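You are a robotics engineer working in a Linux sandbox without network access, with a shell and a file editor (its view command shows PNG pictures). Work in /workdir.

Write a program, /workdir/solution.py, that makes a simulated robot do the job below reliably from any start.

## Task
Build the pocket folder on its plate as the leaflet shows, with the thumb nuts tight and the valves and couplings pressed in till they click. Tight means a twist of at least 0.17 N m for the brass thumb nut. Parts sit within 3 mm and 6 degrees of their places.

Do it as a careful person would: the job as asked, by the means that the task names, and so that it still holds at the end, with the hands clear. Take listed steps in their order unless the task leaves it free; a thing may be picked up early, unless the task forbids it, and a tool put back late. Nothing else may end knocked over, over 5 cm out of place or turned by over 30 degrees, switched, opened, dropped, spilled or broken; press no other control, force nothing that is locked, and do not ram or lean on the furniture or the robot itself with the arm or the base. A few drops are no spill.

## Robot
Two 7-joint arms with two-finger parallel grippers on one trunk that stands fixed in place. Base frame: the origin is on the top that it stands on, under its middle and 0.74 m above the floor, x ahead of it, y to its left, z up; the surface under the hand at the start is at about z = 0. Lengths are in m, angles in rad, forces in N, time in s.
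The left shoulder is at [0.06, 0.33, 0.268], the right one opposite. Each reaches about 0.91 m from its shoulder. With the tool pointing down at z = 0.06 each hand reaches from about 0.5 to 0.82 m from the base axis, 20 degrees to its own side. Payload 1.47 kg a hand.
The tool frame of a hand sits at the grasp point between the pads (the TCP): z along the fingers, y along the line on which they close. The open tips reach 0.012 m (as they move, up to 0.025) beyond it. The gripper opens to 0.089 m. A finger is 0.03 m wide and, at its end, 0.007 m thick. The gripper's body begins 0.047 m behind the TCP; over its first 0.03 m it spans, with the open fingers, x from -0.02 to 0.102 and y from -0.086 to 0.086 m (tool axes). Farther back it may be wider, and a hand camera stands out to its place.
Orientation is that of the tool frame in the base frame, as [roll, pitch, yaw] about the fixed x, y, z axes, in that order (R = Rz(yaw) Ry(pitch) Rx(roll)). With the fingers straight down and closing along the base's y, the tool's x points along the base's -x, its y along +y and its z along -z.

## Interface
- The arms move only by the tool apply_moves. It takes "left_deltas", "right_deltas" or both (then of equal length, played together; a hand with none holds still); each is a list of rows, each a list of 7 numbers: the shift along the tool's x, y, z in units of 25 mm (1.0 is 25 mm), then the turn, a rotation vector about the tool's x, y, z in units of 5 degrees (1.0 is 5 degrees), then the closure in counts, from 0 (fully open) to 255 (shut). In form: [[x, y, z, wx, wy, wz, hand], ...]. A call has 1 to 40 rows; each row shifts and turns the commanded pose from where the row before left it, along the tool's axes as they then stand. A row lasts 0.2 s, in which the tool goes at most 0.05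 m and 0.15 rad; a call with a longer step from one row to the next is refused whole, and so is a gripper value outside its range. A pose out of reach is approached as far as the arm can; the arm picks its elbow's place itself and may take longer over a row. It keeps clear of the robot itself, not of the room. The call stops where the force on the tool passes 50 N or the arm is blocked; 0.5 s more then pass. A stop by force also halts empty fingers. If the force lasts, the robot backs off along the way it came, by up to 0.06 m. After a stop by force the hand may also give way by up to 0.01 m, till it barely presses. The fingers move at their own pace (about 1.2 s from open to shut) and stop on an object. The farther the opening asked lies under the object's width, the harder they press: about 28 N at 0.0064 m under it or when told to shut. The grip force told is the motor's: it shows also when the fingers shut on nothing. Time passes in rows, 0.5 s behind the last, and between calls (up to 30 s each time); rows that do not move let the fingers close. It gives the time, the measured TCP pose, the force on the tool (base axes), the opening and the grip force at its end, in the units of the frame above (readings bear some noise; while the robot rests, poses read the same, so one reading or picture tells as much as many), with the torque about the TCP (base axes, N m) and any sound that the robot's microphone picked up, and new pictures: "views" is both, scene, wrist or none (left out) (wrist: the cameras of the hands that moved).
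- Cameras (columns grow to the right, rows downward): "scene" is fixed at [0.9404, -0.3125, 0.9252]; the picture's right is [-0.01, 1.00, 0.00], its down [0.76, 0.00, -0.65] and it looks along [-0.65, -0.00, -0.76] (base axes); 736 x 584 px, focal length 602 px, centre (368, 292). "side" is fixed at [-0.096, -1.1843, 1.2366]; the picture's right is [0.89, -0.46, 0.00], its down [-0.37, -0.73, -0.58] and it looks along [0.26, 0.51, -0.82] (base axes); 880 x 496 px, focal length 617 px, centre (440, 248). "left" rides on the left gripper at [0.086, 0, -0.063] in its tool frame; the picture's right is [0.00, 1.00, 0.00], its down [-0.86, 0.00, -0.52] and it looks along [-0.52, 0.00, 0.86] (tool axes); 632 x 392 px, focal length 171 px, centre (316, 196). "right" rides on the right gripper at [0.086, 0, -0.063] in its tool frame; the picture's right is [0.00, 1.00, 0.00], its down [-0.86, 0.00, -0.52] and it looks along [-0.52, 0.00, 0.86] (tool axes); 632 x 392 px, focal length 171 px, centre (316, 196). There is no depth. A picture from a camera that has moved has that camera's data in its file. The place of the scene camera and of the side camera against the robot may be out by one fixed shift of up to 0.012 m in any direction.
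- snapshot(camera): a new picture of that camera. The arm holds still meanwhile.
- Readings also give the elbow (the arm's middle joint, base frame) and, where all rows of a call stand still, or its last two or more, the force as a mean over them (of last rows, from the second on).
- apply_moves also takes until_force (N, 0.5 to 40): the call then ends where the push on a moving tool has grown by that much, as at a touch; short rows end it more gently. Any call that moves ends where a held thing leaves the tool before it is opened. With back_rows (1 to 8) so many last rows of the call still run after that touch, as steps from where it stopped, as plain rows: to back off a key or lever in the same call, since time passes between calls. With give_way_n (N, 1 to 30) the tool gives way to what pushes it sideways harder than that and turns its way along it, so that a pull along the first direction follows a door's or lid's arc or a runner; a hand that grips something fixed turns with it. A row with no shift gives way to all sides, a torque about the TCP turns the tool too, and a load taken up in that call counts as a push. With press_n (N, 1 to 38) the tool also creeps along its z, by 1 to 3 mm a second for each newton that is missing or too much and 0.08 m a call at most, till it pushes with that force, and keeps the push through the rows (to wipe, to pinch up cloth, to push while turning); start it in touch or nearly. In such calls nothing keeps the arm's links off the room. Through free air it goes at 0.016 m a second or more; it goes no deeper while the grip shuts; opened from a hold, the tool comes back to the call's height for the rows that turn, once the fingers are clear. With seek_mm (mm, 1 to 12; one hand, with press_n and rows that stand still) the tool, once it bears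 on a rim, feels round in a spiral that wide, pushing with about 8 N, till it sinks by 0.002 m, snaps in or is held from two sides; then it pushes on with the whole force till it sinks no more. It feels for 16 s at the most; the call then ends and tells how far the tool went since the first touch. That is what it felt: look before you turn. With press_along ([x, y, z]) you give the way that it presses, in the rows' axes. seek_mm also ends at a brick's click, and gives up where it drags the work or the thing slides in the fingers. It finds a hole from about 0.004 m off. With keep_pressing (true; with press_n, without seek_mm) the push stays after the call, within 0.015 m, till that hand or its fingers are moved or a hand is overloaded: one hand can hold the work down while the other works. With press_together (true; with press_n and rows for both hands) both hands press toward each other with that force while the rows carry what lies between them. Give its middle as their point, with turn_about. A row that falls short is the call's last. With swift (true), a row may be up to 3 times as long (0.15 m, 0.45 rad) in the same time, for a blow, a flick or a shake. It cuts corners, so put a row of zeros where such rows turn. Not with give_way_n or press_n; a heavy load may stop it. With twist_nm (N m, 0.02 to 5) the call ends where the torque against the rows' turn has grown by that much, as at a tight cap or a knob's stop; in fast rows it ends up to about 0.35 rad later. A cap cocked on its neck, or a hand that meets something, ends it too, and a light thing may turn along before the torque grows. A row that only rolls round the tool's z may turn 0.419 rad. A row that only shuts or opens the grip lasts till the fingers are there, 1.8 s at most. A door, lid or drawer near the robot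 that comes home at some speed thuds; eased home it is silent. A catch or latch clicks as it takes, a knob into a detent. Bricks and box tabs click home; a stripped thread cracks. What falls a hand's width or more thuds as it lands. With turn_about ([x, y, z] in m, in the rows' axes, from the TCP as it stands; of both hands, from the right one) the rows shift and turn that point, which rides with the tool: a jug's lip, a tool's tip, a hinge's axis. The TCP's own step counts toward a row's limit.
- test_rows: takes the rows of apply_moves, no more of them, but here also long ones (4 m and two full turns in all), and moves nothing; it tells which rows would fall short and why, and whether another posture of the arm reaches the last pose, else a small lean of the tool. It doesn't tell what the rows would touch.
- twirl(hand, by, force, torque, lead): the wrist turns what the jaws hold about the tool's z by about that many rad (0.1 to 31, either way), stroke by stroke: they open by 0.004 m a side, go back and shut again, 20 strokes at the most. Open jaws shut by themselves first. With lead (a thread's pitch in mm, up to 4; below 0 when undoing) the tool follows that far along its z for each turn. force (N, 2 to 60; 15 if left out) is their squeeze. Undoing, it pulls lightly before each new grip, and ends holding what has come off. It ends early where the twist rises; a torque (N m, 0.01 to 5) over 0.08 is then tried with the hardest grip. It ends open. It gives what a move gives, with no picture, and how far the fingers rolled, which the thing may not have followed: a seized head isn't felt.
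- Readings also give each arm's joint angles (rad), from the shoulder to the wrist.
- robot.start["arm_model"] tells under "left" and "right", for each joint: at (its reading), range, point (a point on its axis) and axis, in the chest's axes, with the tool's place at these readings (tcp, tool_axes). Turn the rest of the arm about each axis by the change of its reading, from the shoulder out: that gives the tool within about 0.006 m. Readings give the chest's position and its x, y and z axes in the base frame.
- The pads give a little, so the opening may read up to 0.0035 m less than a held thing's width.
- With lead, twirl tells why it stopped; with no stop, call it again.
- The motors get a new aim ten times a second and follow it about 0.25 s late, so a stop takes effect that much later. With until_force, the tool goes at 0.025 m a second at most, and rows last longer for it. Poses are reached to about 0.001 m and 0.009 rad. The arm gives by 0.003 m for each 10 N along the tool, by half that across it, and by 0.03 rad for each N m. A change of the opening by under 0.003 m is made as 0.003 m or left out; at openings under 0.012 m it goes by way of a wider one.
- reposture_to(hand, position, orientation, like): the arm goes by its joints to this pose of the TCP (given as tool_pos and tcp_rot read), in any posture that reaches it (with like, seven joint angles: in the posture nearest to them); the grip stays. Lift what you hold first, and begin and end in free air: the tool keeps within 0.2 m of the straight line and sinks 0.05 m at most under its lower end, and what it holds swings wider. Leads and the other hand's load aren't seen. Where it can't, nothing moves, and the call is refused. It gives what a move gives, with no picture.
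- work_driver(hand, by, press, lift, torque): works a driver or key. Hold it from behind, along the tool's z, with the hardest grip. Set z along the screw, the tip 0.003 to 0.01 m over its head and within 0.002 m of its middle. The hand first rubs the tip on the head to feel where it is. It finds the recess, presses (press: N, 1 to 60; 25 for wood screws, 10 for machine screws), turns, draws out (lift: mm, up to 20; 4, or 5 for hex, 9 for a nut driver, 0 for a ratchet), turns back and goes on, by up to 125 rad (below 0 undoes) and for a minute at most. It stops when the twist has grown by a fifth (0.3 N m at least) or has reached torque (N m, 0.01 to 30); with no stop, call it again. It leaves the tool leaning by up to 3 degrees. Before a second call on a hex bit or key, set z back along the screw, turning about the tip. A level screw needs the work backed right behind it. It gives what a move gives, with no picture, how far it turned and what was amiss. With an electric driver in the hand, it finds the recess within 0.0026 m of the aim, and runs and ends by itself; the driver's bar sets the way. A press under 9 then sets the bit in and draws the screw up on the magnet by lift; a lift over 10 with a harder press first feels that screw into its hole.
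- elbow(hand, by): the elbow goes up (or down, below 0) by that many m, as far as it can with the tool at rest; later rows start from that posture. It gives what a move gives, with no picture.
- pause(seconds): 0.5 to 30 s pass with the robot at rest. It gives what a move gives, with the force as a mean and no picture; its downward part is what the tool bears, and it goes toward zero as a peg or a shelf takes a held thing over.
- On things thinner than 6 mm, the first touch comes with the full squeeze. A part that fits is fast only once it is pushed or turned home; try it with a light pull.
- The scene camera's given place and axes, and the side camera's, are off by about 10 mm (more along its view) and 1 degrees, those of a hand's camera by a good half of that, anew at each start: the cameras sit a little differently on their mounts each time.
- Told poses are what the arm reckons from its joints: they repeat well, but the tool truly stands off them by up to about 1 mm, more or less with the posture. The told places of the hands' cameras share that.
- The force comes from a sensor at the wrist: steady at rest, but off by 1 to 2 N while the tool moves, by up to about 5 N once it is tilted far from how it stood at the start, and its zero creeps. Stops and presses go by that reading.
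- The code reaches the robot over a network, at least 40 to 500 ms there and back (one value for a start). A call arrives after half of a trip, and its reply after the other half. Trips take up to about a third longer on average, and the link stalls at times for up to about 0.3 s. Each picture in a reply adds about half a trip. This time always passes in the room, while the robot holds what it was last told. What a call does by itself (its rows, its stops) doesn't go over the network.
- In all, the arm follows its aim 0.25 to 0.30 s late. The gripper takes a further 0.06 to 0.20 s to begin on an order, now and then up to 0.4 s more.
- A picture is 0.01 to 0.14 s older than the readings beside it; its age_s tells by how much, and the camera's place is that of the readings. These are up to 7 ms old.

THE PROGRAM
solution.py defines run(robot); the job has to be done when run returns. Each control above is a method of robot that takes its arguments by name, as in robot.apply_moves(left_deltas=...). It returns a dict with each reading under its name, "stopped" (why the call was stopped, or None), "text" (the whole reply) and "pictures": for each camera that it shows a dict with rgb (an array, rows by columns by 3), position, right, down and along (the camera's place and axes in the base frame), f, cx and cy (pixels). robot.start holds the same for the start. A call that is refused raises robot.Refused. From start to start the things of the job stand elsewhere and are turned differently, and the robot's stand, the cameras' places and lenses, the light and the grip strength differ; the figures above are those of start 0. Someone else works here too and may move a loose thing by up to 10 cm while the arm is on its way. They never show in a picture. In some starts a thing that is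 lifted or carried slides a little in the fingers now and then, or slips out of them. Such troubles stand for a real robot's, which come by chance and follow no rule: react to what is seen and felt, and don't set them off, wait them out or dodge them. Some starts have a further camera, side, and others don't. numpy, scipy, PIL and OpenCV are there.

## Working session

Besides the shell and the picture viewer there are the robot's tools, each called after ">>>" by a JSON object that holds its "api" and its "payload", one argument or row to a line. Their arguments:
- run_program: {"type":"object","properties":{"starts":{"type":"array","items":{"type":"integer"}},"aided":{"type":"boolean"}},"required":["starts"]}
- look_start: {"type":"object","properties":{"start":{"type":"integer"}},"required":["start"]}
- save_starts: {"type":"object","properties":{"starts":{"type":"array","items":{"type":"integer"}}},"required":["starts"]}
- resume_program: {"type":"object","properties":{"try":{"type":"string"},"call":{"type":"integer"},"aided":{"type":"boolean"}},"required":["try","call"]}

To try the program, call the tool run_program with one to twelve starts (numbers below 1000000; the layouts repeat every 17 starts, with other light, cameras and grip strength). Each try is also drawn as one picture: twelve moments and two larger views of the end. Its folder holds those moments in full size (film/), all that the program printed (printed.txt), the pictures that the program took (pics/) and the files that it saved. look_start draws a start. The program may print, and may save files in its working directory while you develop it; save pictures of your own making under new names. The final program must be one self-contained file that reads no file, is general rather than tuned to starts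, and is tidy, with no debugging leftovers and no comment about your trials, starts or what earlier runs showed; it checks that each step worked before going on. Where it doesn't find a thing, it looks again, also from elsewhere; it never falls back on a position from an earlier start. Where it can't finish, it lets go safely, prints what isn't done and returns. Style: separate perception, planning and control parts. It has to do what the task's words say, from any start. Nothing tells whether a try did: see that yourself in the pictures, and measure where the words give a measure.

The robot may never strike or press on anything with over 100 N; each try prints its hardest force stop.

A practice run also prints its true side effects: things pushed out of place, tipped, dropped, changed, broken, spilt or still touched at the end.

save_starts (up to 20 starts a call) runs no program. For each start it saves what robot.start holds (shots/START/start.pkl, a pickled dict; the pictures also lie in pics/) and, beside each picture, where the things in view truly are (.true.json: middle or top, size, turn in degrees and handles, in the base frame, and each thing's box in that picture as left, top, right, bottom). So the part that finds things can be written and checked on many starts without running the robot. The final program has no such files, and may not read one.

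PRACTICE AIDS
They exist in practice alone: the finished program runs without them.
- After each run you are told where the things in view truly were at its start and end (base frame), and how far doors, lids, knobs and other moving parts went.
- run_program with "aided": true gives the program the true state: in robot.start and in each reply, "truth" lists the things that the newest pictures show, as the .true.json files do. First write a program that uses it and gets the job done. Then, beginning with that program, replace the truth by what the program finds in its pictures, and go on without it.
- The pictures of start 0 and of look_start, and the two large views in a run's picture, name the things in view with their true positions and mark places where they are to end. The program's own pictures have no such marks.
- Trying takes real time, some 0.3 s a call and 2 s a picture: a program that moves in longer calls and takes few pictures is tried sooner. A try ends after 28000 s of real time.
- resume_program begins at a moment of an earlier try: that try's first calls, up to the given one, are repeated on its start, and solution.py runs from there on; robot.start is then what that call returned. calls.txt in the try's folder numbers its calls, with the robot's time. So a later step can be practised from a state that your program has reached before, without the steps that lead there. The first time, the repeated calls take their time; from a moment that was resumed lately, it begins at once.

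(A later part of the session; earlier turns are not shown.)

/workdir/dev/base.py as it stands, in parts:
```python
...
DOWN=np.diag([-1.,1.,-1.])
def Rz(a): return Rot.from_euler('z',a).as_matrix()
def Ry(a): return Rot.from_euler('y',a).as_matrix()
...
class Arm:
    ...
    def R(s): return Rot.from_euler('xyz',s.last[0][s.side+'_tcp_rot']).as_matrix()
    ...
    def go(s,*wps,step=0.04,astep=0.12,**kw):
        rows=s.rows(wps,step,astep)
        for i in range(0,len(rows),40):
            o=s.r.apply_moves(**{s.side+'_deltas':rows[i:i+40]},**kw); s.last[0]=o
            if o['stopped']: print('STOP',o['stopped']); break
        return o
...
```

View /workdir/runs/002_start3/film.png

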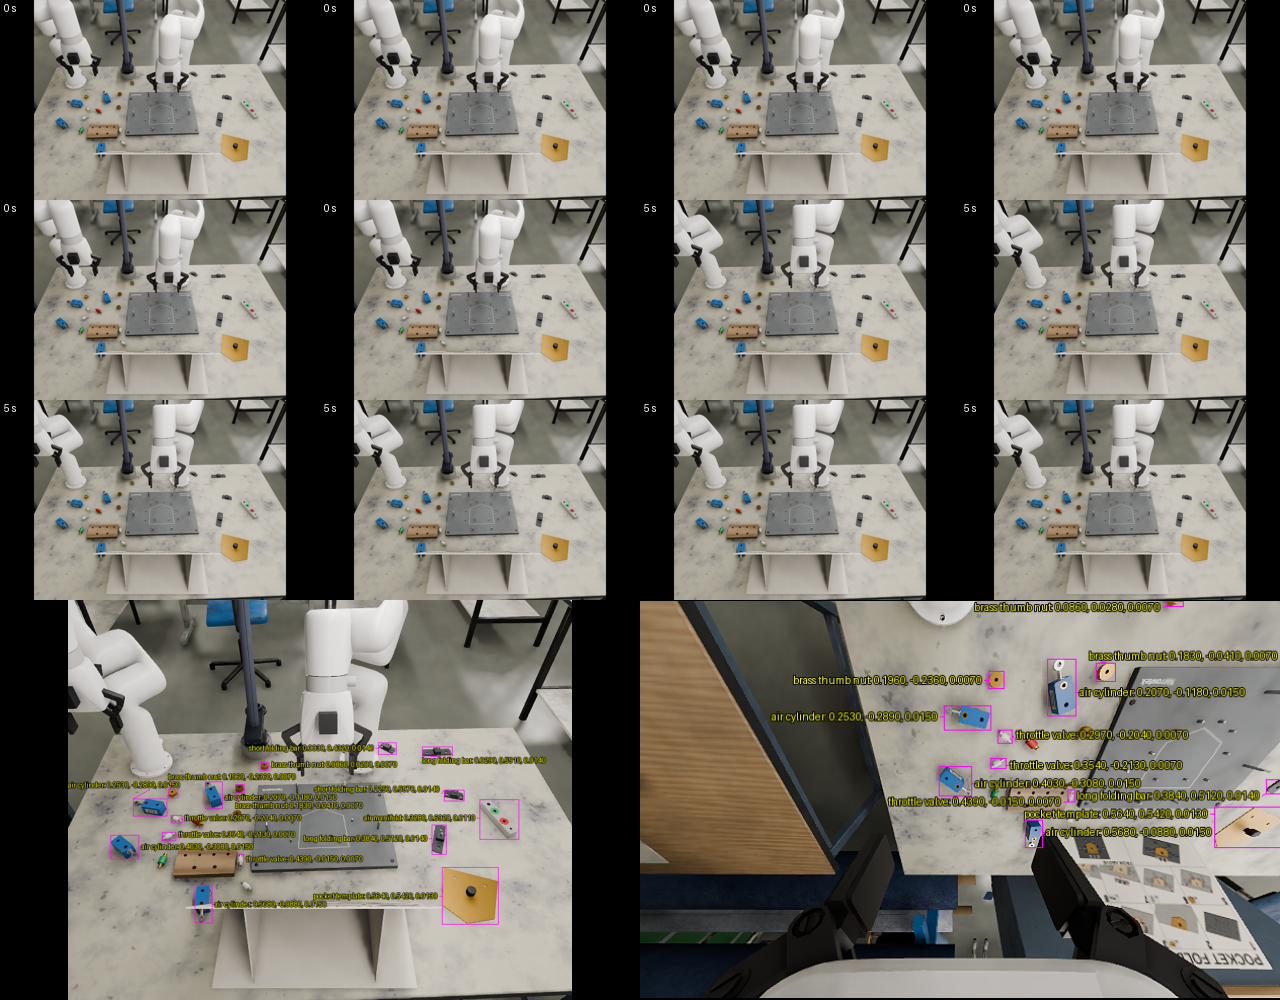

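```bash
cd /workdir; cat > dev/v.py <<'EOF'
import sys,json,numpy as np,cv2
from PIL import Image
def load(path):
    c=json.load(open(path.replace('.png','.json')))
    c={k:(np.array(v) if isinstance(v,list) else v) for k,v in c.items()}
    c['rgb']=np.array(Image.open(path).convert('RGB'))
    return c
def ray(c,u,v):
    d=c['along']+c['right']*(u-c['cx'])/c['f']+c['down']*(v-c['cy'])/c['f']; return d/np.linalg.norm(d)
def onz(c,u,v,z=0):
    d=ray(c,u,v); return c['position']+d*(z-c['position'][2])/d[2]
def proj(c,P):
    P=np.asarray(P,float)-c['position']; w=P@c['along']
    return np.stack([c['cx']+c['f']*(P@c['right'])/w,c['cy']+c['f']*(P@c['down'])/w],-1)
def tri(*obs):
    A=np.zeros((3,3));b=np.zeros(3)
    for c,u,v in obs:
        d=ray(c,u,v);M=np.eye(3)-np.outer(d,d);A+=M;b+=M@c['position']
    return np.linalg.solve(A,b)
def warp(c,o,ex,ey,w,h,res,interp=cv2.INTER_CUBIC):
    """picture of the plane o+a*ex+b*ey, a in +-w/2 to the right, b in +-h/2 downward"""
    a=(np.arange(int(round(w/res)))+.5)*res-w/2;b=(np.arange(int(round(h/res)))+.5)*res-h/2
    P=np.asarray(o)+a[None,:,None]*np.asarray(ex)+b[:,None,None]*np.asarray(ey)
    uv=(proj(c,P)-.5).astype(np.float32)
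    return cv2.remap(c['rgb'],uv[...,0],uv[...,1],interp)
def save(a,p): Image.fromarray(a).save(p)
EOF
python3 -c "
from PIL import Image
im=Image.open('runs/002_start3/pics/003_left.png'); im.resize((1264,784),Image.BICUBIC).save('pics/a.png')"
```

```text
(no output)
```

View /workdir/pics/a.png

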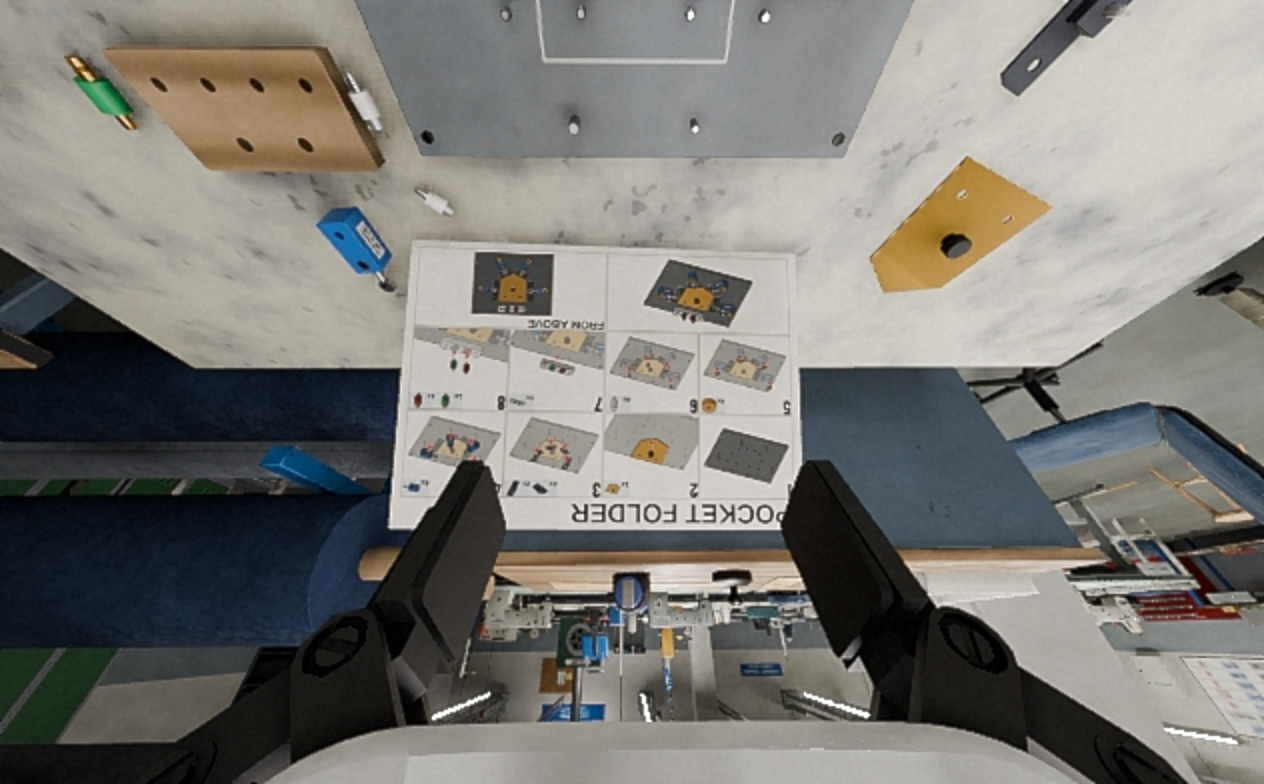

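View /workdir/runs/002_start3/pics/000_left.png

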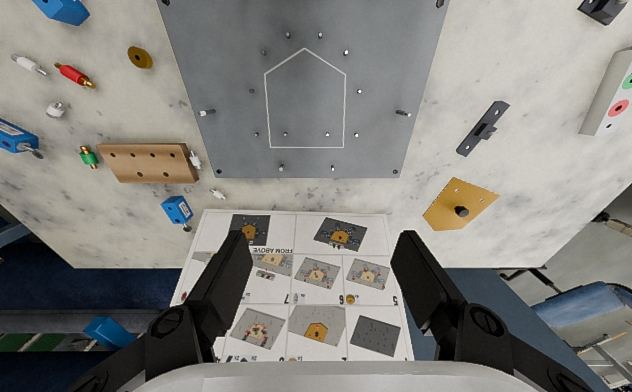

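```bash
cd /workdir; python3 -c "
import sys; sys.path.insert(0,'dev')
from v import *
np.set_printoptions(precision=4,suppress=True)
a=load('runs/002_start3/pics/003_left.png'); s=load('runs/002_start3/pics/000_scene.png'); b=load('runs/002_start3/pics/000_left.png')
print(onz(a,206,120,0.003),onz(a,397.5,127,0.003))
print(tri((a,194,264),(s,172,447)))
print(tri((a,403,265),(s,551,450)))
for u,v in [(422,155),(845,157)]: print(onz(a,u/2,v/2,0.01))
"
```

```text
[ 0.5489 -0.0387  0.003 ] [0.5663 0.3822 0.003 ]
[ 0.7086 -0.0562  0.2634]
[0.7155 0.372  0.2599]
[0.4664 0.0156 0.01  ]
[0.4684 0.3864 0.01  ]
```

```bash
cd /workdir; cat > solution.py <<'EOF'
import sys; sys.path.insert(0,'/workdir/dev')
from base import *
def run(robot):
    last=[robot.start]
    L=Arm(robot,'left',last); R=Arm(robot,'right',last)
    o=R.go(([0.2,-0.5,0.33],DOWN))
    A=np.array([0.566,0.382,0.003]);B=np.array([0.549,-0.039,0.003])
    ex=(B-A)/np.linalg.norm(B-A); up=np.array([0.5,0,0.866]); up-=ex*(up@ex); up/=np.linalg.norm(up); n=np.cross(ex,up)
    print(n)
    zt=-n; xt=-up; Q=np.column_stack([xt,np.cross(zt,xt),zt])
    L.go(([0.45,0.25,0.35],Q))
    for h,us in ((0.215,(0.06,0.16,0.26,0.36)),(0.13,(0.36,0.26,0.16,0.06)),(0.055,(0.11,0.31))):
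        for u in us:
            C=A+ex*u+up*(h+0.01)
            cam=C+0.098*n
            tcp=cam-0.086*xt+0.063*zt
            o=L.go((tcp,Q),views='wrist')
            print(tcp,L.p,o['stopped'])
    L.go(([0.45,0.25,0.35],Q))
EOF
```

```text
(no output)
```

>>> {"api": "run_program", "payload": {
  "starts": [3]
}}

```text
start 3: the program ran to its end; ended at 29 s after 13 calls; force stops 0; side effects: none; picture: runs/003_start3/film.png
truly, at the start (base frame, m): pocket template middle [0.564, 0.542, 0.013], turned 70.0 degrees; long folding bar middle [0.029, 0.591, 0.014], turned -89.0 degrees; air cylinder middle [0.207, -0.118, 0.015], turned -65.0 degrees; short folding bar middle [0.225, 0.597, 0.014], turned -107.0 degrees; air cylinder middle [0.253, -0.289, 0.015], turned -13.0 degrees; short folding bar middle [0.003, 0.432, 0.014], turned -132.0 degrees; air cylinder middle [0.403, -0.308, 0.015], turned 141.0 degrees; long folding bar middle [0.384, 0.512, 0.014], turned -20.0 degrees; air cylinder middle [0.568, -0.088, 0.015], turned 95.0 degrees; air manifold middle [0.328, 0.692, 0.011], turned -161.0 degrees; brass thumb nut middle [0.196, -0.236, 0.007], turned 167.0 degrees; throttle valve middle [0.354, -0.213, 0.007], turned -57.0 degrees; brass thumb nut middle [0.183, -0.041, 0.007], turned -113.0 degrees; throttle valve middle [0.439, -0.015, 0.007], turned -6.0 degrees; brass thumb nut middle [0.086, 0.028, 0.007], turned 16.0 degrees; throttle valve middle [0.297, -0.204, 0.007], turned 145.0 degrees
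truly, at the end (base frame, m): pocket template middle [0.564, 0.542, 0.013], turned 70.0 degrees; long folding bar middle [0.029, 0.591, 0.014], turned -89.0 degrees; air cylinder middle [0.207, -0.118, 0.015], turned -65.0 degrees; short folding bar middle [0.225, 0.597, 0.014], turned -107.0 degrees; air cylinder middle [0.253, -0.289, 0.015], turned -13.0 degrees; short folding bar middle [0.003, 0.432, 0.014], turned -132.0 degrees; air cylinder middle [0.403, -0.308, 0.015], turned 141.0 degrees; long folding bar middle [0.384, 0.512, 0.014], turned -20.0 degrees; air cylinder middle [0.568, -0.088, 0.015], turned 95.0 degrees; air manifold middle [0.328, 0.692, 0.011], turned -161.0 degrees; brass thumb nut middle [0.196, -0.236, 0.007], turned 167.0 degrees; throttle valve middle [0.354, -0.213, 0.007], turned -57.0 degrees; brass thumb nut middle [0.183, -0.041, 0.007], turned -113.0 degrees; throttle valve middle [0.439, -0.015, 0.007], turned -6.0 degrees; brass thumb nut middle [0.086, 0.028, 0.007], turned 16.0 degrees; throttle valve middle [0.297, -0.204, 0.007], turned 145.0 degrees
[-0.8655  0.0349  0.4997]
[0.6886 0.317  0.2899] [0.689  0.315  0.2912] None
[0.6845 0.2171 0.2899] [0.6847 0.2175 0.2883] None
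[0.6805 0.1172 0.2899] [0.6815 0.118  0.2909] None
[0.6765 0.0172 0.2899] [0.6761 0.0183 0.2904] None
[0.634  0.019  0.2162] [0.6332 0.0174 0.217 ] None
[0.6381 0.1189 0.2162] [0.6379 0.1193 0.2158] None
[0.6421 0.2188 0.2162] [0.643 0.219 0.216] None
[0.6461 0.3187 0.2162] [0.6457 0.3179 0.2167] None
[0.6067 0.2703 0.1513] [0.6062 0.2702 0.1504] None
[0.5986 0.0704 0.1513] [0.5997 0.0706 0.1513] None
```

```bash
cd /workdir; ls runs/003_start3/pics; python3 -c "
import sys,glob; sys.path.insert(0,'dev')
from v import *
A=np.array([0.566,0.382,0.003]);B=np.array([0.549,-0.039,0.003])
ex=(B-A)/np.linalg.norm(B-A); up=np.array([0.5,0,0.866]); up-=ex*(up@ex); up/=np.linalg.norm(up); n=np.cross(ex,up)
fs=sorted(glob.glob('runs/003_start3/pics/*_left.png'))[1:]
k=0;ims={}
for h,us in ((0.215,(0.06,0.16,0.26,0.36)),(0.13,(0.36,0.26,0.16,0.06)),(0.055,(0.11,0.31))):
    for u in us:
        c=load(fs[k]);k+=1
        ims[h,u]=warp(c,A+ex*u+up*h,ex,-up,0.12,0.10,0.00015)
g=lambda h,us:np.hstack([ims[h,u] for u in us])
save(np.vstack([g(0.215,(0.06,0.16)),g(0.215,(0.26,0.36))]),'pics/l1.png')
save(np.vstack([g(0.13,(0.06,0.16)),g(0.13,(0.26,0.36))]),'pics/l2.png')
save(g(0.055,(0.11,0.31)),'pics/l3.png')
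"
```

```text
000_left.json
000_left.png
000_right.json
000_right.png
000_scene.json
000_scene.png
000_side.json
000_side.png
004_left.json
004_left.png
005_left.json
005_left.png
006_left.json
006_left.png
008_left.json
008_left.png
009_left.json
009_left.png
010_left.json
010_left.png
012_left.json
012_left.png
013_left.json
013_left.png
014_left.json
014_left.png
015_left.json
015_left.png
```

View /workdir/pics/l1.png

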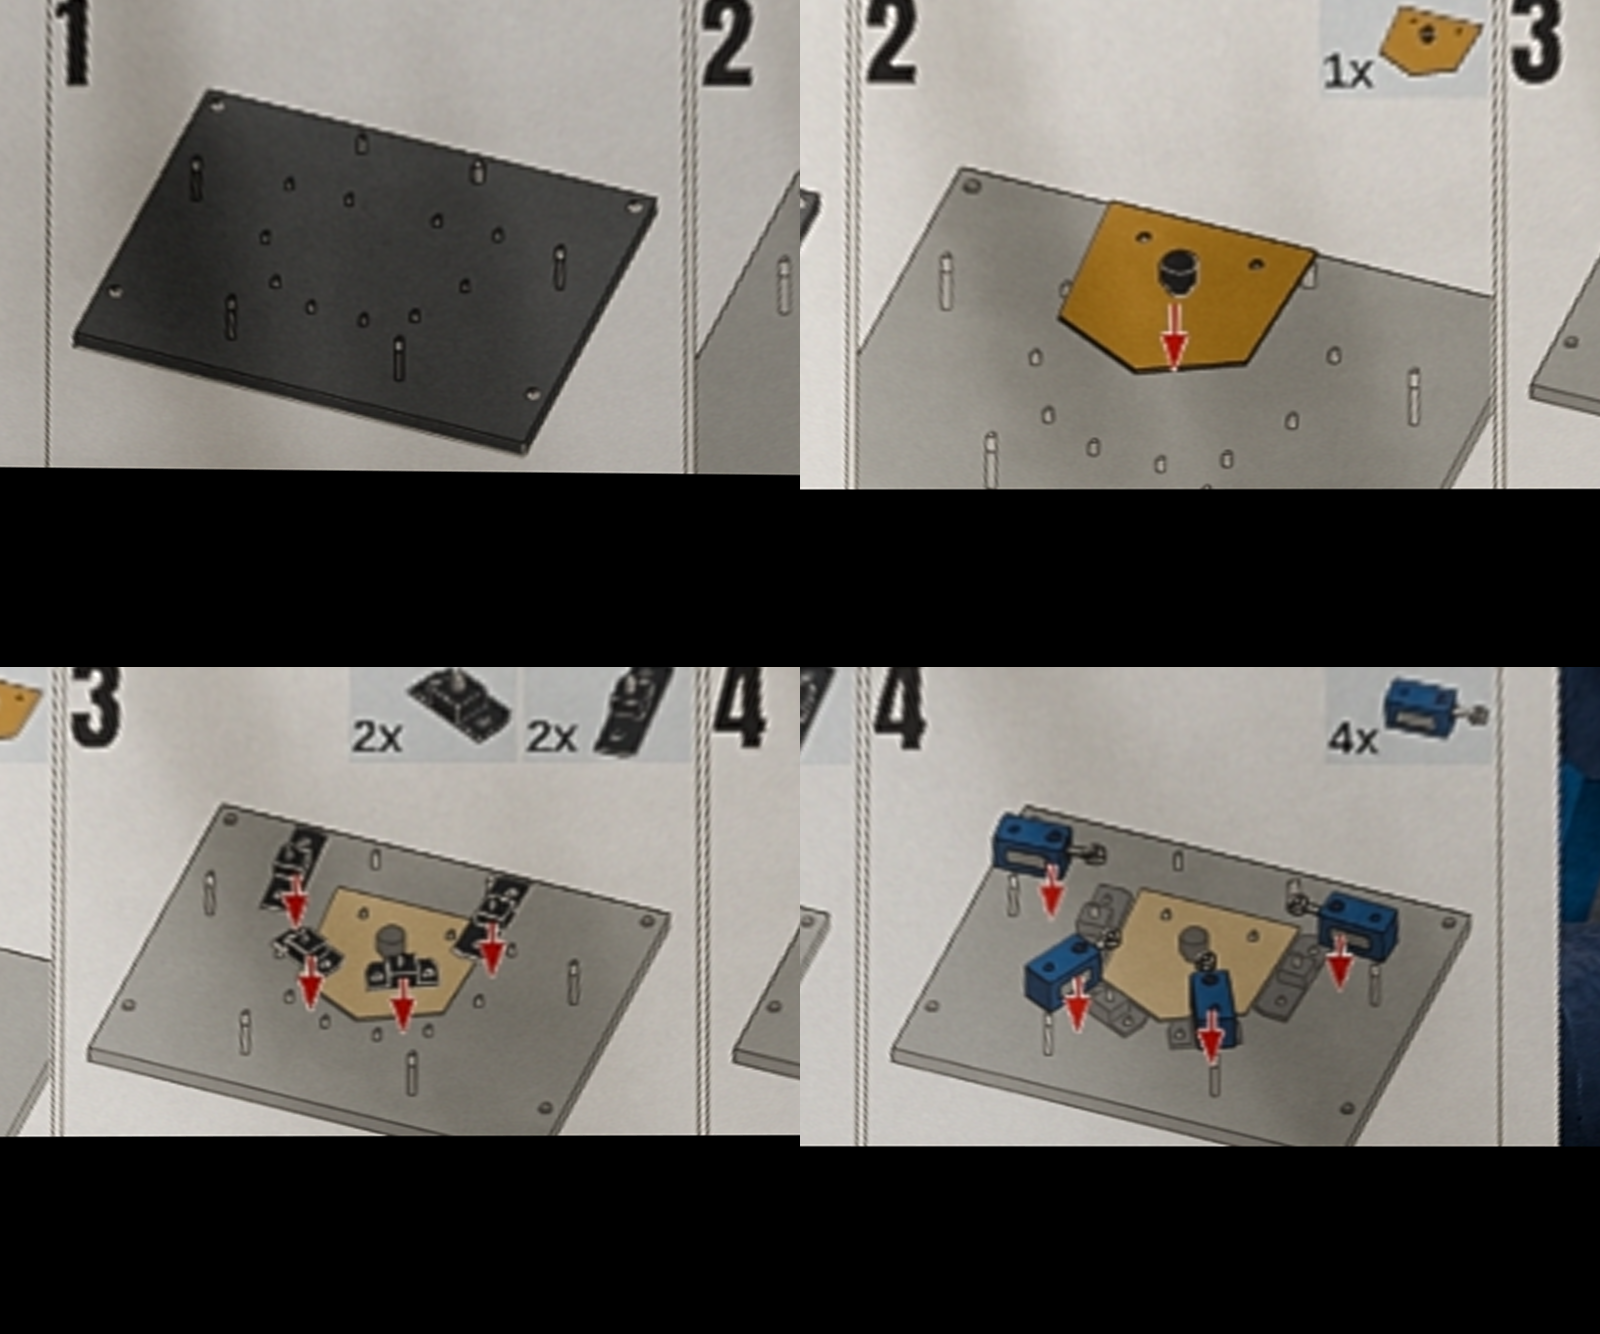

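View /workdir/pics/l2.png

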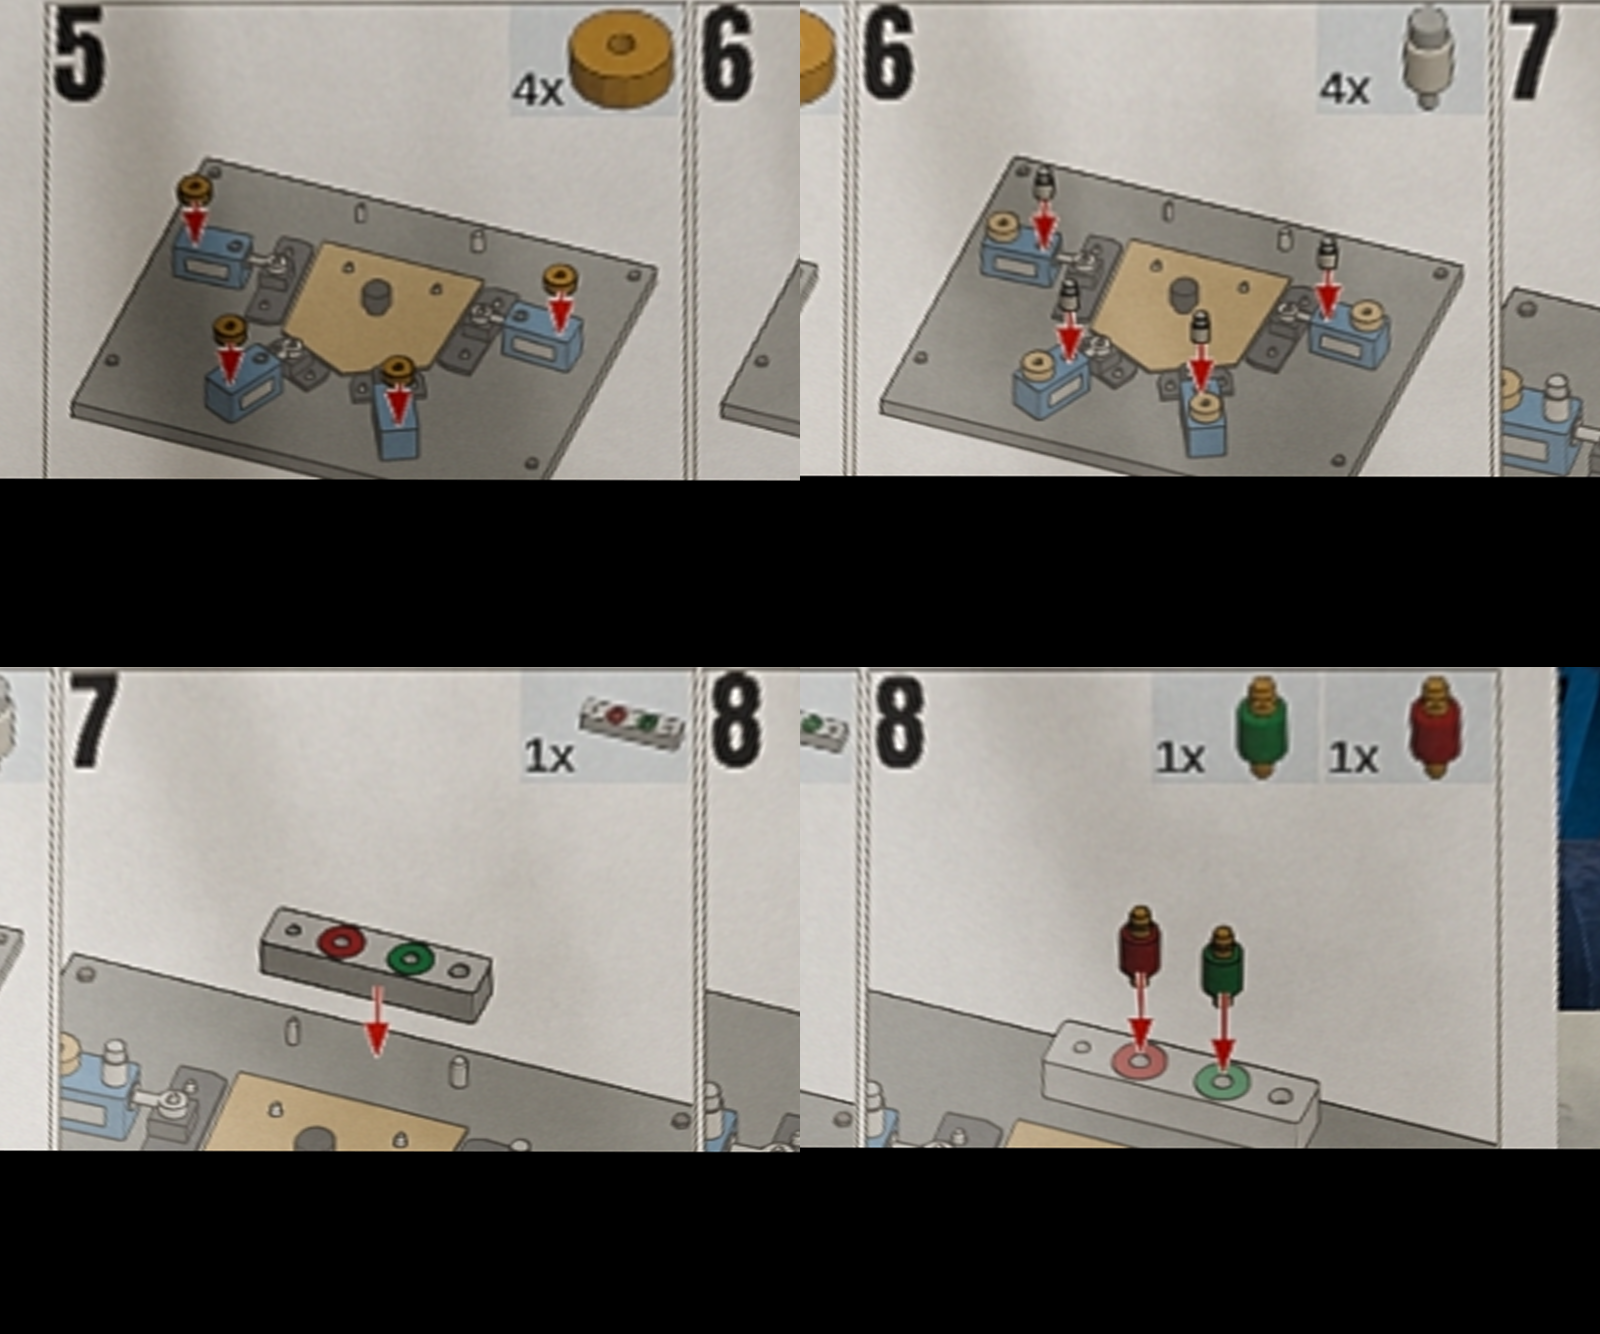

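View /workdir/pics/l3.png

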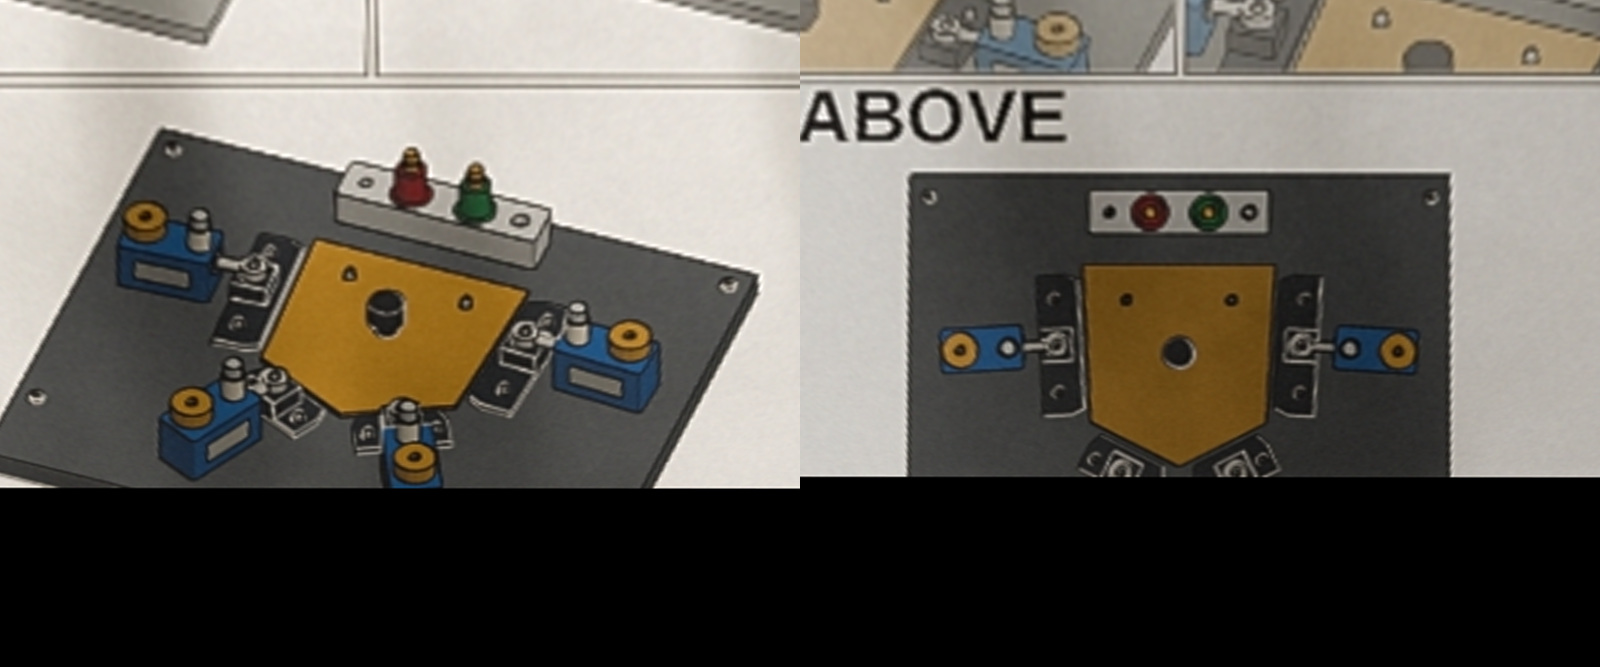

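```bash
cd /workdir; cat >> dev/base.py <<'EOF'
def eul(R): return [float(v) for v in Rot.from_matrix(R).as_euler('xyz')]
CAM=np.array([0.086,0,-0.063])
def tool_R(yaw,tilt=0.):
    # yaw 0: camera on the -x side, looking to +x.  tilt>0: fingers lean the way the camera looks
    return Rz(yaw)@DOWN@Ry(-tilt)
class Rec:
    def __init__(s,robot): s.r=robot; s.log=[]
    def shot(s,arm,tag):
        o=s.r.snapshot(camera=arm.side); p=o['pictures'][arm.side]
        s.log.append(dict(tag=tag,side=arm.side,p=arm.p,R=arm.R,q=arm.last[0][arm.side+'_joint angles'],w=arm.last[0][arm.side+'_grip_width'],pic=p))
    def dump(s): pickle.dump(s.log,open('log.pkl','wb'))
def repo(arm,p,R,**kw):
    try:
        o=arm.r.reposture_to(hand=arm.side,position=[float(v) for v in p],orientation=eul(R),**kw); arm.last[0]=o
        return o
    except arm.r.Refused as e:
        print('refused',p,e); return None
EOF
cat > solution.py <<'EOF'
import sys,time; sys.path.insert(0,'/workdir/dev')
from base import *
def run(robot):
    last=[robot.start]; rec=Rec(robot)
    L=Arm(robot,'left',last); R=Arm(robot,'right',last)
    o=R.go(([0.2,-0.5,0.33],DOWN))
    def view(A,tag,C,yaw,tilt,z,look=0.45):
        Q=tool_R(yaw,tilt)
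        d=Q@np.array([-np.sin(look),0,np.cos(look)])
        C=np.array(C)
        off=Q@CAM
        camz=z+off[2]
        cam=C-d*(C[2]-camz)/d[2]
        p=cam-off
        if A.p[2]<0.12: A.go((A.p+[0,0,0.12-A.p[2]],None))
        o=repo(A,[p[0],p[1],max(0.12,p[2])],Q)
        if o is None: return
        A.go((p,Q),step=0.02); o=robot.pause(seconds=0.5); last[0]=o
        print(tag,round(yaw,2),tilt,o['clock'],A.p-p,o[A.side+'_joint angles'],o['stopped'])
        rec.shot(A,tag)
    for yaw,tilt,z in [(0,0,0.15),(0,-0.5,0.2),(0,0.3,0.12),(0.8,0,0.12),(1.57,0,0.1),(1.57,-0.4,0.15),(3.14,0,0.1),(2.4,-0.3,0.12),(-0.8,0,0.1),(-1.57,0,0.08),(-1.57,-0.4,0.14),(-2.4,0,0.1)]:
        view(L,'plate',[0.33,0.2,0.01],yaw,tilt,z)
    for C,yaw in [([0.41,0.15,0.01],0),([0.41,0.26,0.01],0),([0.30,0.28,0.01],1.57),([0.30,0.12,0.01],-1.57),([0.23,0.25,0.01],3.14),([0.23,0.15,0.01],-2.6)]:
        view(L,'pins',C,yaw,0,0.068)
    for tag,C,y0 in [('long',[0.384,0.512,0.01],-0.35),('short',[0.225,0.597,0.01],1.27),('manifold',[0.328,0.692,0.01],0.33),('template',[0.564,0.542,0.0],0.0)]:
        for dy in (0,1.57,3.14,-1.57):
            view(L,tag,C,y0+dy,0,0.048,look=0.6)
        view(L,tag,C,y0+1.57,0,0.048,look=0.0)
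    L.go((L.p+[0,0,0.2],None)); repo(L,[0.3,0.5,0.3],DOWN)
    for tag,C,y0 in [('cyl',[0.403,-0.308,0.02],0.89),('valve',[0.354,-0.213,0.007],0.0),('nut',[0.183,-0.041,0.007],1.0),('red',[0.305,-0.135,0.007],0.),('rack',[0.44,-0.11,0.01],0)]:
        for dy in (0,1.57,3.14,-1.57):
            view(R,tag,C,y0+dy,0,0.048,look=0.6)
        view(R,tag,C,y0,0,0.048,look=0.0)
    rec.dump()
EOF
python3 -c "
import sys; sys.path.insert(0,'dev')
from v import *
b=load('runs/002_start3/pics/000_left.png')
print(onz(b,75,75,0.008),onz(b,148,163,0.015),onz(b,88,157,.008))"
```

```text
[ 0.29808258 -0.15012733  0.008     ] [ 0.43599361 -0.10297178  0.015     ] [ 0.42658493 -0.21920524  0.008     ]
```

>>> {"api": "run_program", "payload": {
  "starts": [3]
}}

```text
start 3: the program ran to its end; ended at 463 s after 307 calls; force stops 0; side effects: none; picture: runs/004_start3/film.png
truly, at the start (base frame, m): pocket template middle [0.564, 0.542, 0.013], turned 70.0 degrees; long folding bar middle [0.029, 0.591, 0.014], turned -89.0 degrees; air cylinder middle [0.207, -0.118, 0.015], turned -65.0 degrees; short folding bar middle [0.225, 0.597, 0.014], turned -107.0 degrees; air cylinder middle [0.253, -0.289, 0.015], turned -13.0 degrees; short folding bar middle [0.003, 0.432, 0.014], turned -132.0 degrees; air cylinder middle [0.403, -0.308, 0.015], turned 141.0 degrees; long folding bar middle [0.384, 0.512, 0.014], turned -20.0 degrees; air cylinder middle [0.568, -0.088, 0.015], turned 95.0 degrees; air manifold middle [0.328, 0.692, 0.011], turned -161.0 degrees; brass thumb nut middle [0.196, -0.236, 0.007], turned 167.0 degrees; throttle valve middle [0.354, -0.213, 0.007], turned -57.0 degrees; brass thumb nut middle [0.183, -0.041, 0.007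], turned -113.0 degrees; throttle valve middle [0.439, -0.015, 0.007], turned -6.0 degrees; brass thumb nut middle [0.086, 0.028, 0.007], turned 16.0 degrees; throttle valve middle [0.297, -0.204, 0.007], turned 145.0 degrees
truly, at the end (base frame, m): pocket template middle [0.564, 0.542, 0.013], turned 70.0 degrees; long folding bar middle [0.029, 0.591, 0.014], turned -89.0 degrees; air cylinder middle [0.207, -0.118, 0.015], turned -65.0 degrees; short folding bar middle [0.225, 0.597, 0.014], turned -107.0 degrees; air cylinder middle [0.253, -0.289, 0.015], turned -13.0 degrees; short folding bar middle [0.003, 0.432, 0.014], turned -132.0 degrees; air cylinder middle [0.403, -0.308, 0.015], turned 141.0 degrees; long folding bar middle [0.384, 0.512, 0.014], turned -20.0 degrees; air cylinder middle [0.568, -0.088, 0.015], turned 95.0 degrees; air manifold middle [0.328, 0.692, 0.011], turned -161.0 degrees; brass thumb nut middle [0.196, -0.236, 0.007], turned 167.0 degrees; throttle valve middle [0.354, -0.213, 0.007], turned -57.0 degrees; brass thumb nut middle [0.183, -0.041, 0.007], turned -113.0 degrees; throttle valve middle [0.439, -0.015, 0.007], turned -6.0 degrees; brass thumb nut middle [0.086, 0.028, 0.007], turned 16.0 degrees; throttle valve middle [0.297, -0.204, 0.007], turned 145.0 degrees
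 None
cyl 0.89 0 287.6 [0.0006 0.0003 0.0003] [-1.494, -0.176, 1.66, 2.632, 0.354, 0.52, 2.105] None
cyl 2.46 0 294.7 [-0.0006 -0.0001  0.    ] [0.134, -0.093, -0.023, 2.761, 0.0, 0.473, 0.798] None
cyl 4.03 0 301.6 [-0.0004 -0.0009  0.    ] [1.283, -0.326, -1.379, 2.724, -0.62, 0.569, -0.435] None
cyl -0.68 0 308.9 [ 0.0002 -0.0005  0.0001] [1.578, -0.661, -1.635, 2.56, -0.995, 0.822, -1.73] None
cyl 0.89 0 318.5 [ 0.0002  0.0003 -0.0001] [1.597, 0.653, -1.351, 2.409, 0.944, 0.822, 1.803] None
valve 0.0 0 325.0 [ 0.0003 -0.0006 -0.0005] [2.073, 0.888, -1.607, 2.644, 1.173, 1.0, 2.676] None
valve 1.57 0 332.0 [0.0006 0.0001 0.    ] [2.225, 0.546, -1.672, 2.709, 0.906, 0.716, 1.342] None
valve 3.14 0 339.2 [-0.0004 -0.0003  0.    ] [2.56, 0.314, -2.046, 2.817, 0.552, 0.539, 0.01] None
valve -1.57 0 346.3 [-0.0002  0.0002  0.0001] [2.609, 0.22, -2.196, 2.801, 0.367, 0.497, -1.494] None
valve 0.0 0 353.4 [ 0.0004  0.     -0.0005] [2.545, -0.176, -2.274, 2.506, -0.267, 0.534, -2.644] None
nut 1.0 0 365.0 [-0.0005 -0.0004 -0.0004] [-0.264, -0.967, 1.525, 2.648, 1.223, 1.066, 2.449] None
nut 2.57 0 371.5 [0.0001 0.0006 0.0012] [0.698, -0.138, 0.546, 2.784, 0.154, 0.485, 1.679] None
nut 4.14 0 378.6 [ 0.0002 -0.0002  0.0004] [1.522, -0.19, -0.38, 2.848, -0.157, 0.475, 0.291] None
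nut -0.57 0 385.8 [-0.0003  0.0006  0.0005] [1.885, -0.19, -0.822, 2.8, -0.297, 0.492, -1.237] None
refused [np.float64(0.22946599830466002), np.float64(0.03136650469347909), 0.12] it found no way there; nothing moved
red 0.0 0 393.8 [ 0.0006 -0.0001 -0.0005] [1.922, -0.344, -1.384, 2.726, -0.646, 0.583, -2.039] None
red 1.57 0 403.2 [-0.0003 -0.0003  0.0002] [-0.702, -1.038, 1.511, 2.66, 1.257, 1.133, 1.408] None
red 3.14 0 409.8 [-0.0005  0.0002  0.0008] [0.278, -0.19, 0.468, 2.84, 0.187, 0.483, 0.572] None
red -1.57 0 416.8 [-0.     -0.0004  0.0005] [0.901, -0.171, -0.291, 2.836, -0.103, 0.471, -0.867] None
red 0.0 0 424.2 [ 0.0004 -0.0008  0.0006] [1.089, 0.08, -0.548, 2.566, 0.093, 0.504, -2.679] None
rack 0 0 430.1 [-0.0003  0.0001 -0.0002] [0.723, 0.26, -0.213, 2.306, 0.105, 0.583, -2.712] None
rack 1.57 0 441.0 [-0.0004 -0.0004  0.0002] [0.845, 0.25, -0.283, 2.327, 0.127, 0.579, 2.035] None
rack 3.14 0 448.3 [ 0.0005 -0.0003 -0.0003] [0.759, 0.187, -0.209, 2.412, 0.077, 0.55, 0.49] None
rack -1.57 0 455.7 [0.0004 0.0001 0.0003] [0.661, 0.197, -0.168, 2.395, 0.07, 0.55, -1.133] None
rack 0 0 462.7 [-0.0003 -0.0007 -0.0008] [-0.316, 0.586, 0.806, 2.023, -0.604, 0.789, -2.286] None
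```

```bash
cd /workdir; head -45 runs/004_start3/printed.txt; python3 -c "
import sys,pickle; sys.path.insert(0,'dev')
from v import *
L=pickle.load(open('runs/004_start3/log.pkl','rb'))
print([(i,l['tag']) for i,l in enumerate(L)])
save(np.vstack([np.hstack([L[i]['pic']['rgb'] for i in r]) for r in ((0,1),(4,9),(12,14))]),'pics/a.png')
"
```

```text
plate 0 0 7.5 [ 0.0008  0.0002 -0.0001] [0.757, -0.557, -0.298, 2.766, -0.194, 0.92, -2.519] None
plate 0 -0.5 12.1 [-0.0001  0.0006 -0.0009] [0.244, 0.045, 0.038, 2.058, 0.133, 1.527, -2.896] None
plate 0 0.3 17.0 [0.0003 0.0001 0.0003] [1.098, -0.888, -0.627, 3.03, -0.915, 0.85, -1.913] None
plate 0.8 0 21.1 [-0.0006  0.0003 -0.0001] [1.155, -0.553, -0.749, 2.766, -0.499, 0.859, -1.52] None
plate 1.57 0 26.6 [-0.      0.0008  0.0001] [0.672, -0.4, -0.288, 2.826, -0.171, 0.707, -1.04] None
plate 1.57 -0.4 31.8 [-0.0002 -0.0002  0.0004] [0.637, -0.712, -0.627, 2.862, 0.007, 0.836, -1.445] None
plate 3.14 0 37.3 [-0.0006 -0.0005  0.0009] [-0.218, -0.532, 0.756, 2.82, 0.508, 0.792, 0.089] None
plate 2.4 -0.3 43.2 [0.0001 0.0004 0.0008] [-0.075, -0.916, 0.581, 3.07, 0.841, 0.78, -0.953] None
plate -0.8 0 49.0 [ 0.0005 -0.0001  0.    ] [-0.714, 0.763, 1.567, 2.342, 2.213, -1.045, 0.644] None
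plate -1.57 0 56.3 [ 0.0004  0.0001 -0.0003] [-0.133, -0.323, 0.698, 2.784, 0.347, 0.639, 1.829] None
plate -1.57 -0.4 61.7 [ 0.0001  0.0002 -0.0001] [-0.276, -0.309, 1.007, 2.484, -0.052, 1.082, 2.281] None
plate -2.4 0 66.8 [-0.0004  0.0003  0.0002] [0.49, -0.38, -0.003, 2.822, -0.007, 0.702, 1.234] None
pins 0 0 76.3 [-0.0001 -0.0003 -0.0004] [0.642, 0.113, -0.192, 2.431, 0.023, 0.599, -2.71] None
pins 0 0 82.3 [ 0.0001  0.0001 -0.0001] [0.843, 0.021, -0.658, 2.55, 0.023, 0.579, -2.981] None
pins 1.57 0 88.9 [-0.0003 -0.0001  0.0001] [-0.312, -0.557, 0.532, 3.016, 0.447, 0.668, -1.778] None
pins -1.57 0 98.1 [-0.0003  0.0003  0.0003] [-0.648, -1.031, 1.463, 2.604, 1.183, 1.164, 1.517] None
pins 3.14 0 105.8 [ 0.0003 -0.0004  0.0001] [1.321, -1.904, -1.307, 3.159, -1.302, 1.901, 1.332] None
pins -2.6 0 112.0 [-0.0003  0.0001 -0.0005] [1.78, -0.815, -1.072, 2.958, -0.941, 0.911, 2.121] None
long -0.35 0 119.6 [-0.0002 -0.0006 -0.0003] [0.309, 0.099, -0.768, 2.562, 0.14, 0.513, 2.211] None
long 1.22 0 130.2 [-0.0001 -0.0001  0.0004] [1.351, -0.232, -1.936, 2.539, -0.421, 0.562, -2.15] None
long 2.79 0 137.2 [ 0.0005 -0.0001  0.0006] [-0.597, 0.007, 0.051, 2.642, 0.0, 0.49, -0.899] None
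long -1.92 0 144.5 [ 0.0003 -0.0006 -0.0002] [-1.075, 0.005, 0.593, 2.649, -0.01, 0.487, 0.75] None
long 1.22 0 153.5 [ 0.0005 -0.0002  0.    ] [-1.585, 0.382, 0.93, 2.327, -0.52, 0.649, -2.182] None
short 1.27 0 161.4 [-0.      0.0001  0.0011] [0.087, -0.19, -1.183, 2.733, -0.361, 0.511, -2.639] None
short 2.84 0 168.2 [ 0.      0.0004 -0.0002] [-1.068, -0.141, -0.002, 2.815, -0.002, 0.466, -1.37] None
short 4.41 0 175.2 [ 0.0001  0.     -0.0004] [-1.719, -0.243, 0.798, 2.845, 0.37, 0.497, 0.002] None
short -0.3 0 182.2 [ 0.0006  0.0001 -0.0001] [-2.199, -0.372, 1.353, 2.745, 0.684, 0.593, 1.386] None
short 2.84 0 190.3 [0.0005 0.0009 0.0008] [-0.07, -0.564, -1.381, 2.768, -0.916, 0.716, -0.941] None
manifold 0.33 0 199.5 [0.0005 0.0003 0.0008] [-0.028, 0.449, -0.887, 2.234, 0.555, 0.691, 2.162] None
manifold 1.9 0 210.0 [-0.0006 -0.0009 -0.0004] [-1.157, 0.276, 0.19, 2.281, -0.094, 0.593, -2.136] None
manifold 3.47 0 217.4 [0.0005 0.0007 0.0002] [-1.04, 0.211, 0.082, 2.37, -0.028, 0.557, -0.607] None
manifold -1.24 0 224.7 [ 0.0003 -0.0002  0.0003] [-0.911, 0.222, 0.01, 2.353, -0.007, 0.567, 1.0] None
manifold 1.9 0 233.6 [-0.0003  0.0002  0.0001] [-1.702, 0.476, 0.646, 2.093, -0.436, 0.7, -2.011] None
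template 0.0 0 240.4 [-0.0011 -0.001   0.0003] [-1.428, 1.513, 1.595, 1.777, -1.51, 1.583, -2.793] None
template 1.57 0 247.4 [ 0.0006  0.     -0.0001] [-1.29, 0.859, 1.042, 1.838, -0.89, 1.0, -1.431] None
template 3.14 0 254.4 [0.0005 0.0002 0.0006] [-0.932, 0.553, 0.569, 1.944, -0.422, 0.763, -0.124] None
template -1.57 0 261.3 [ 0.0002 -0.      0.0002] [-0.042, 0.522, -0.367, 1.927, 0.272, 0.745, 1.002] None
template 1.57 0 270.2 [-0.0004  0.     -0.0001] [-1.044, 0.714, 0.609, 1.714, -0.506, 0.88, -1.791] None
cyl 0.89 0 287.6 [0.0006 0.0003 0.0003] [-1.494, -0.176, 1.66, 2.632, 0.354, 0.52, 2.105] None
cyl 2.46 0 294.7 [-0.0006 -0.0001  0.    ] [0.134, -0.093, -0.023, 2.761, 0.0, 0.473, 0.798] None
cyl 4.03 0 301.6 [-0.0004 -0.0009  0.    ] [1.283, -0.326, -1.379, 2.724, -0.62, 0.569, -0.435] None
cyl -0.68 0 308.9 [ 0.0002 -0.0005  0.0001] [1.578, -0.661, -1.635, 2.56, -0.995, 0.822, -1.73] None
cyl 0.89 0 318.5 [ 0.0002  0.0003 -0.0001] [1.597, 0.653, -1.351, 2.409, 0.944, 0.822, 1.803] None
valve 0.0 0 325.0 [ 0.0003 -0.0006 -0.0005] [2.073, 0.888, -1.607, 2.644, 1.173, 1.0, 2.676] None
valve 1.57 0 332.0 [0.0006 0.0001 0.    ] [2.225, 0.546, -1.672, 2.709, 0.906, 0.716, 1.342] None
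[(0, 'plate'), (1, 'plate'), (2, 'plate'), (3, 'plate'), (4, 'plate'), (5, 'plate'), (6, 'plate'), (7, 'plate'), (8, 'plate'), (9, 'plate'), (10, 'plate'), (11, 'plate'), (12, 'pins'), (13, 'pins'), (14, 'pins'), (15, 'pins'), (16, 'pins'), (17, 'pins'), (18, 'long'), (19, 'long'), (20, 'long'), (21, 'long'), (22, 'long'), (23, 'short'), (24, 'short'), (25, 'short'), (26, 'short'), (27, 'short'), (28, 'manifold'), (29, 'manifold'), (30, 'manifold'), (31, 'manifold'), (32, 'manifold'), (33, 'template'), (34, 'template'), (35, 'template'), (36, 'template'), (37, 'template'), (38, 'cyl'), (39, 'cyl'), (40, 'cyl'), (41, 'cyl'), (42, 'cyl'), (43, 'valve'), (44, 'valve'), (45, 'valve'), (46, 'valve'), (47, 'valve'), (48, 'nut'), (49, 'nut'), (50, 'nut'), (51, 'nut'), (52, 'red'), (53, 'red'), (54, 'red'), (55, 'red'), (56, 'red'), (57, 'rack'), (58, 'rack'), (59, 'rack'), (60, 'rack'), (61, 'rack')]
```

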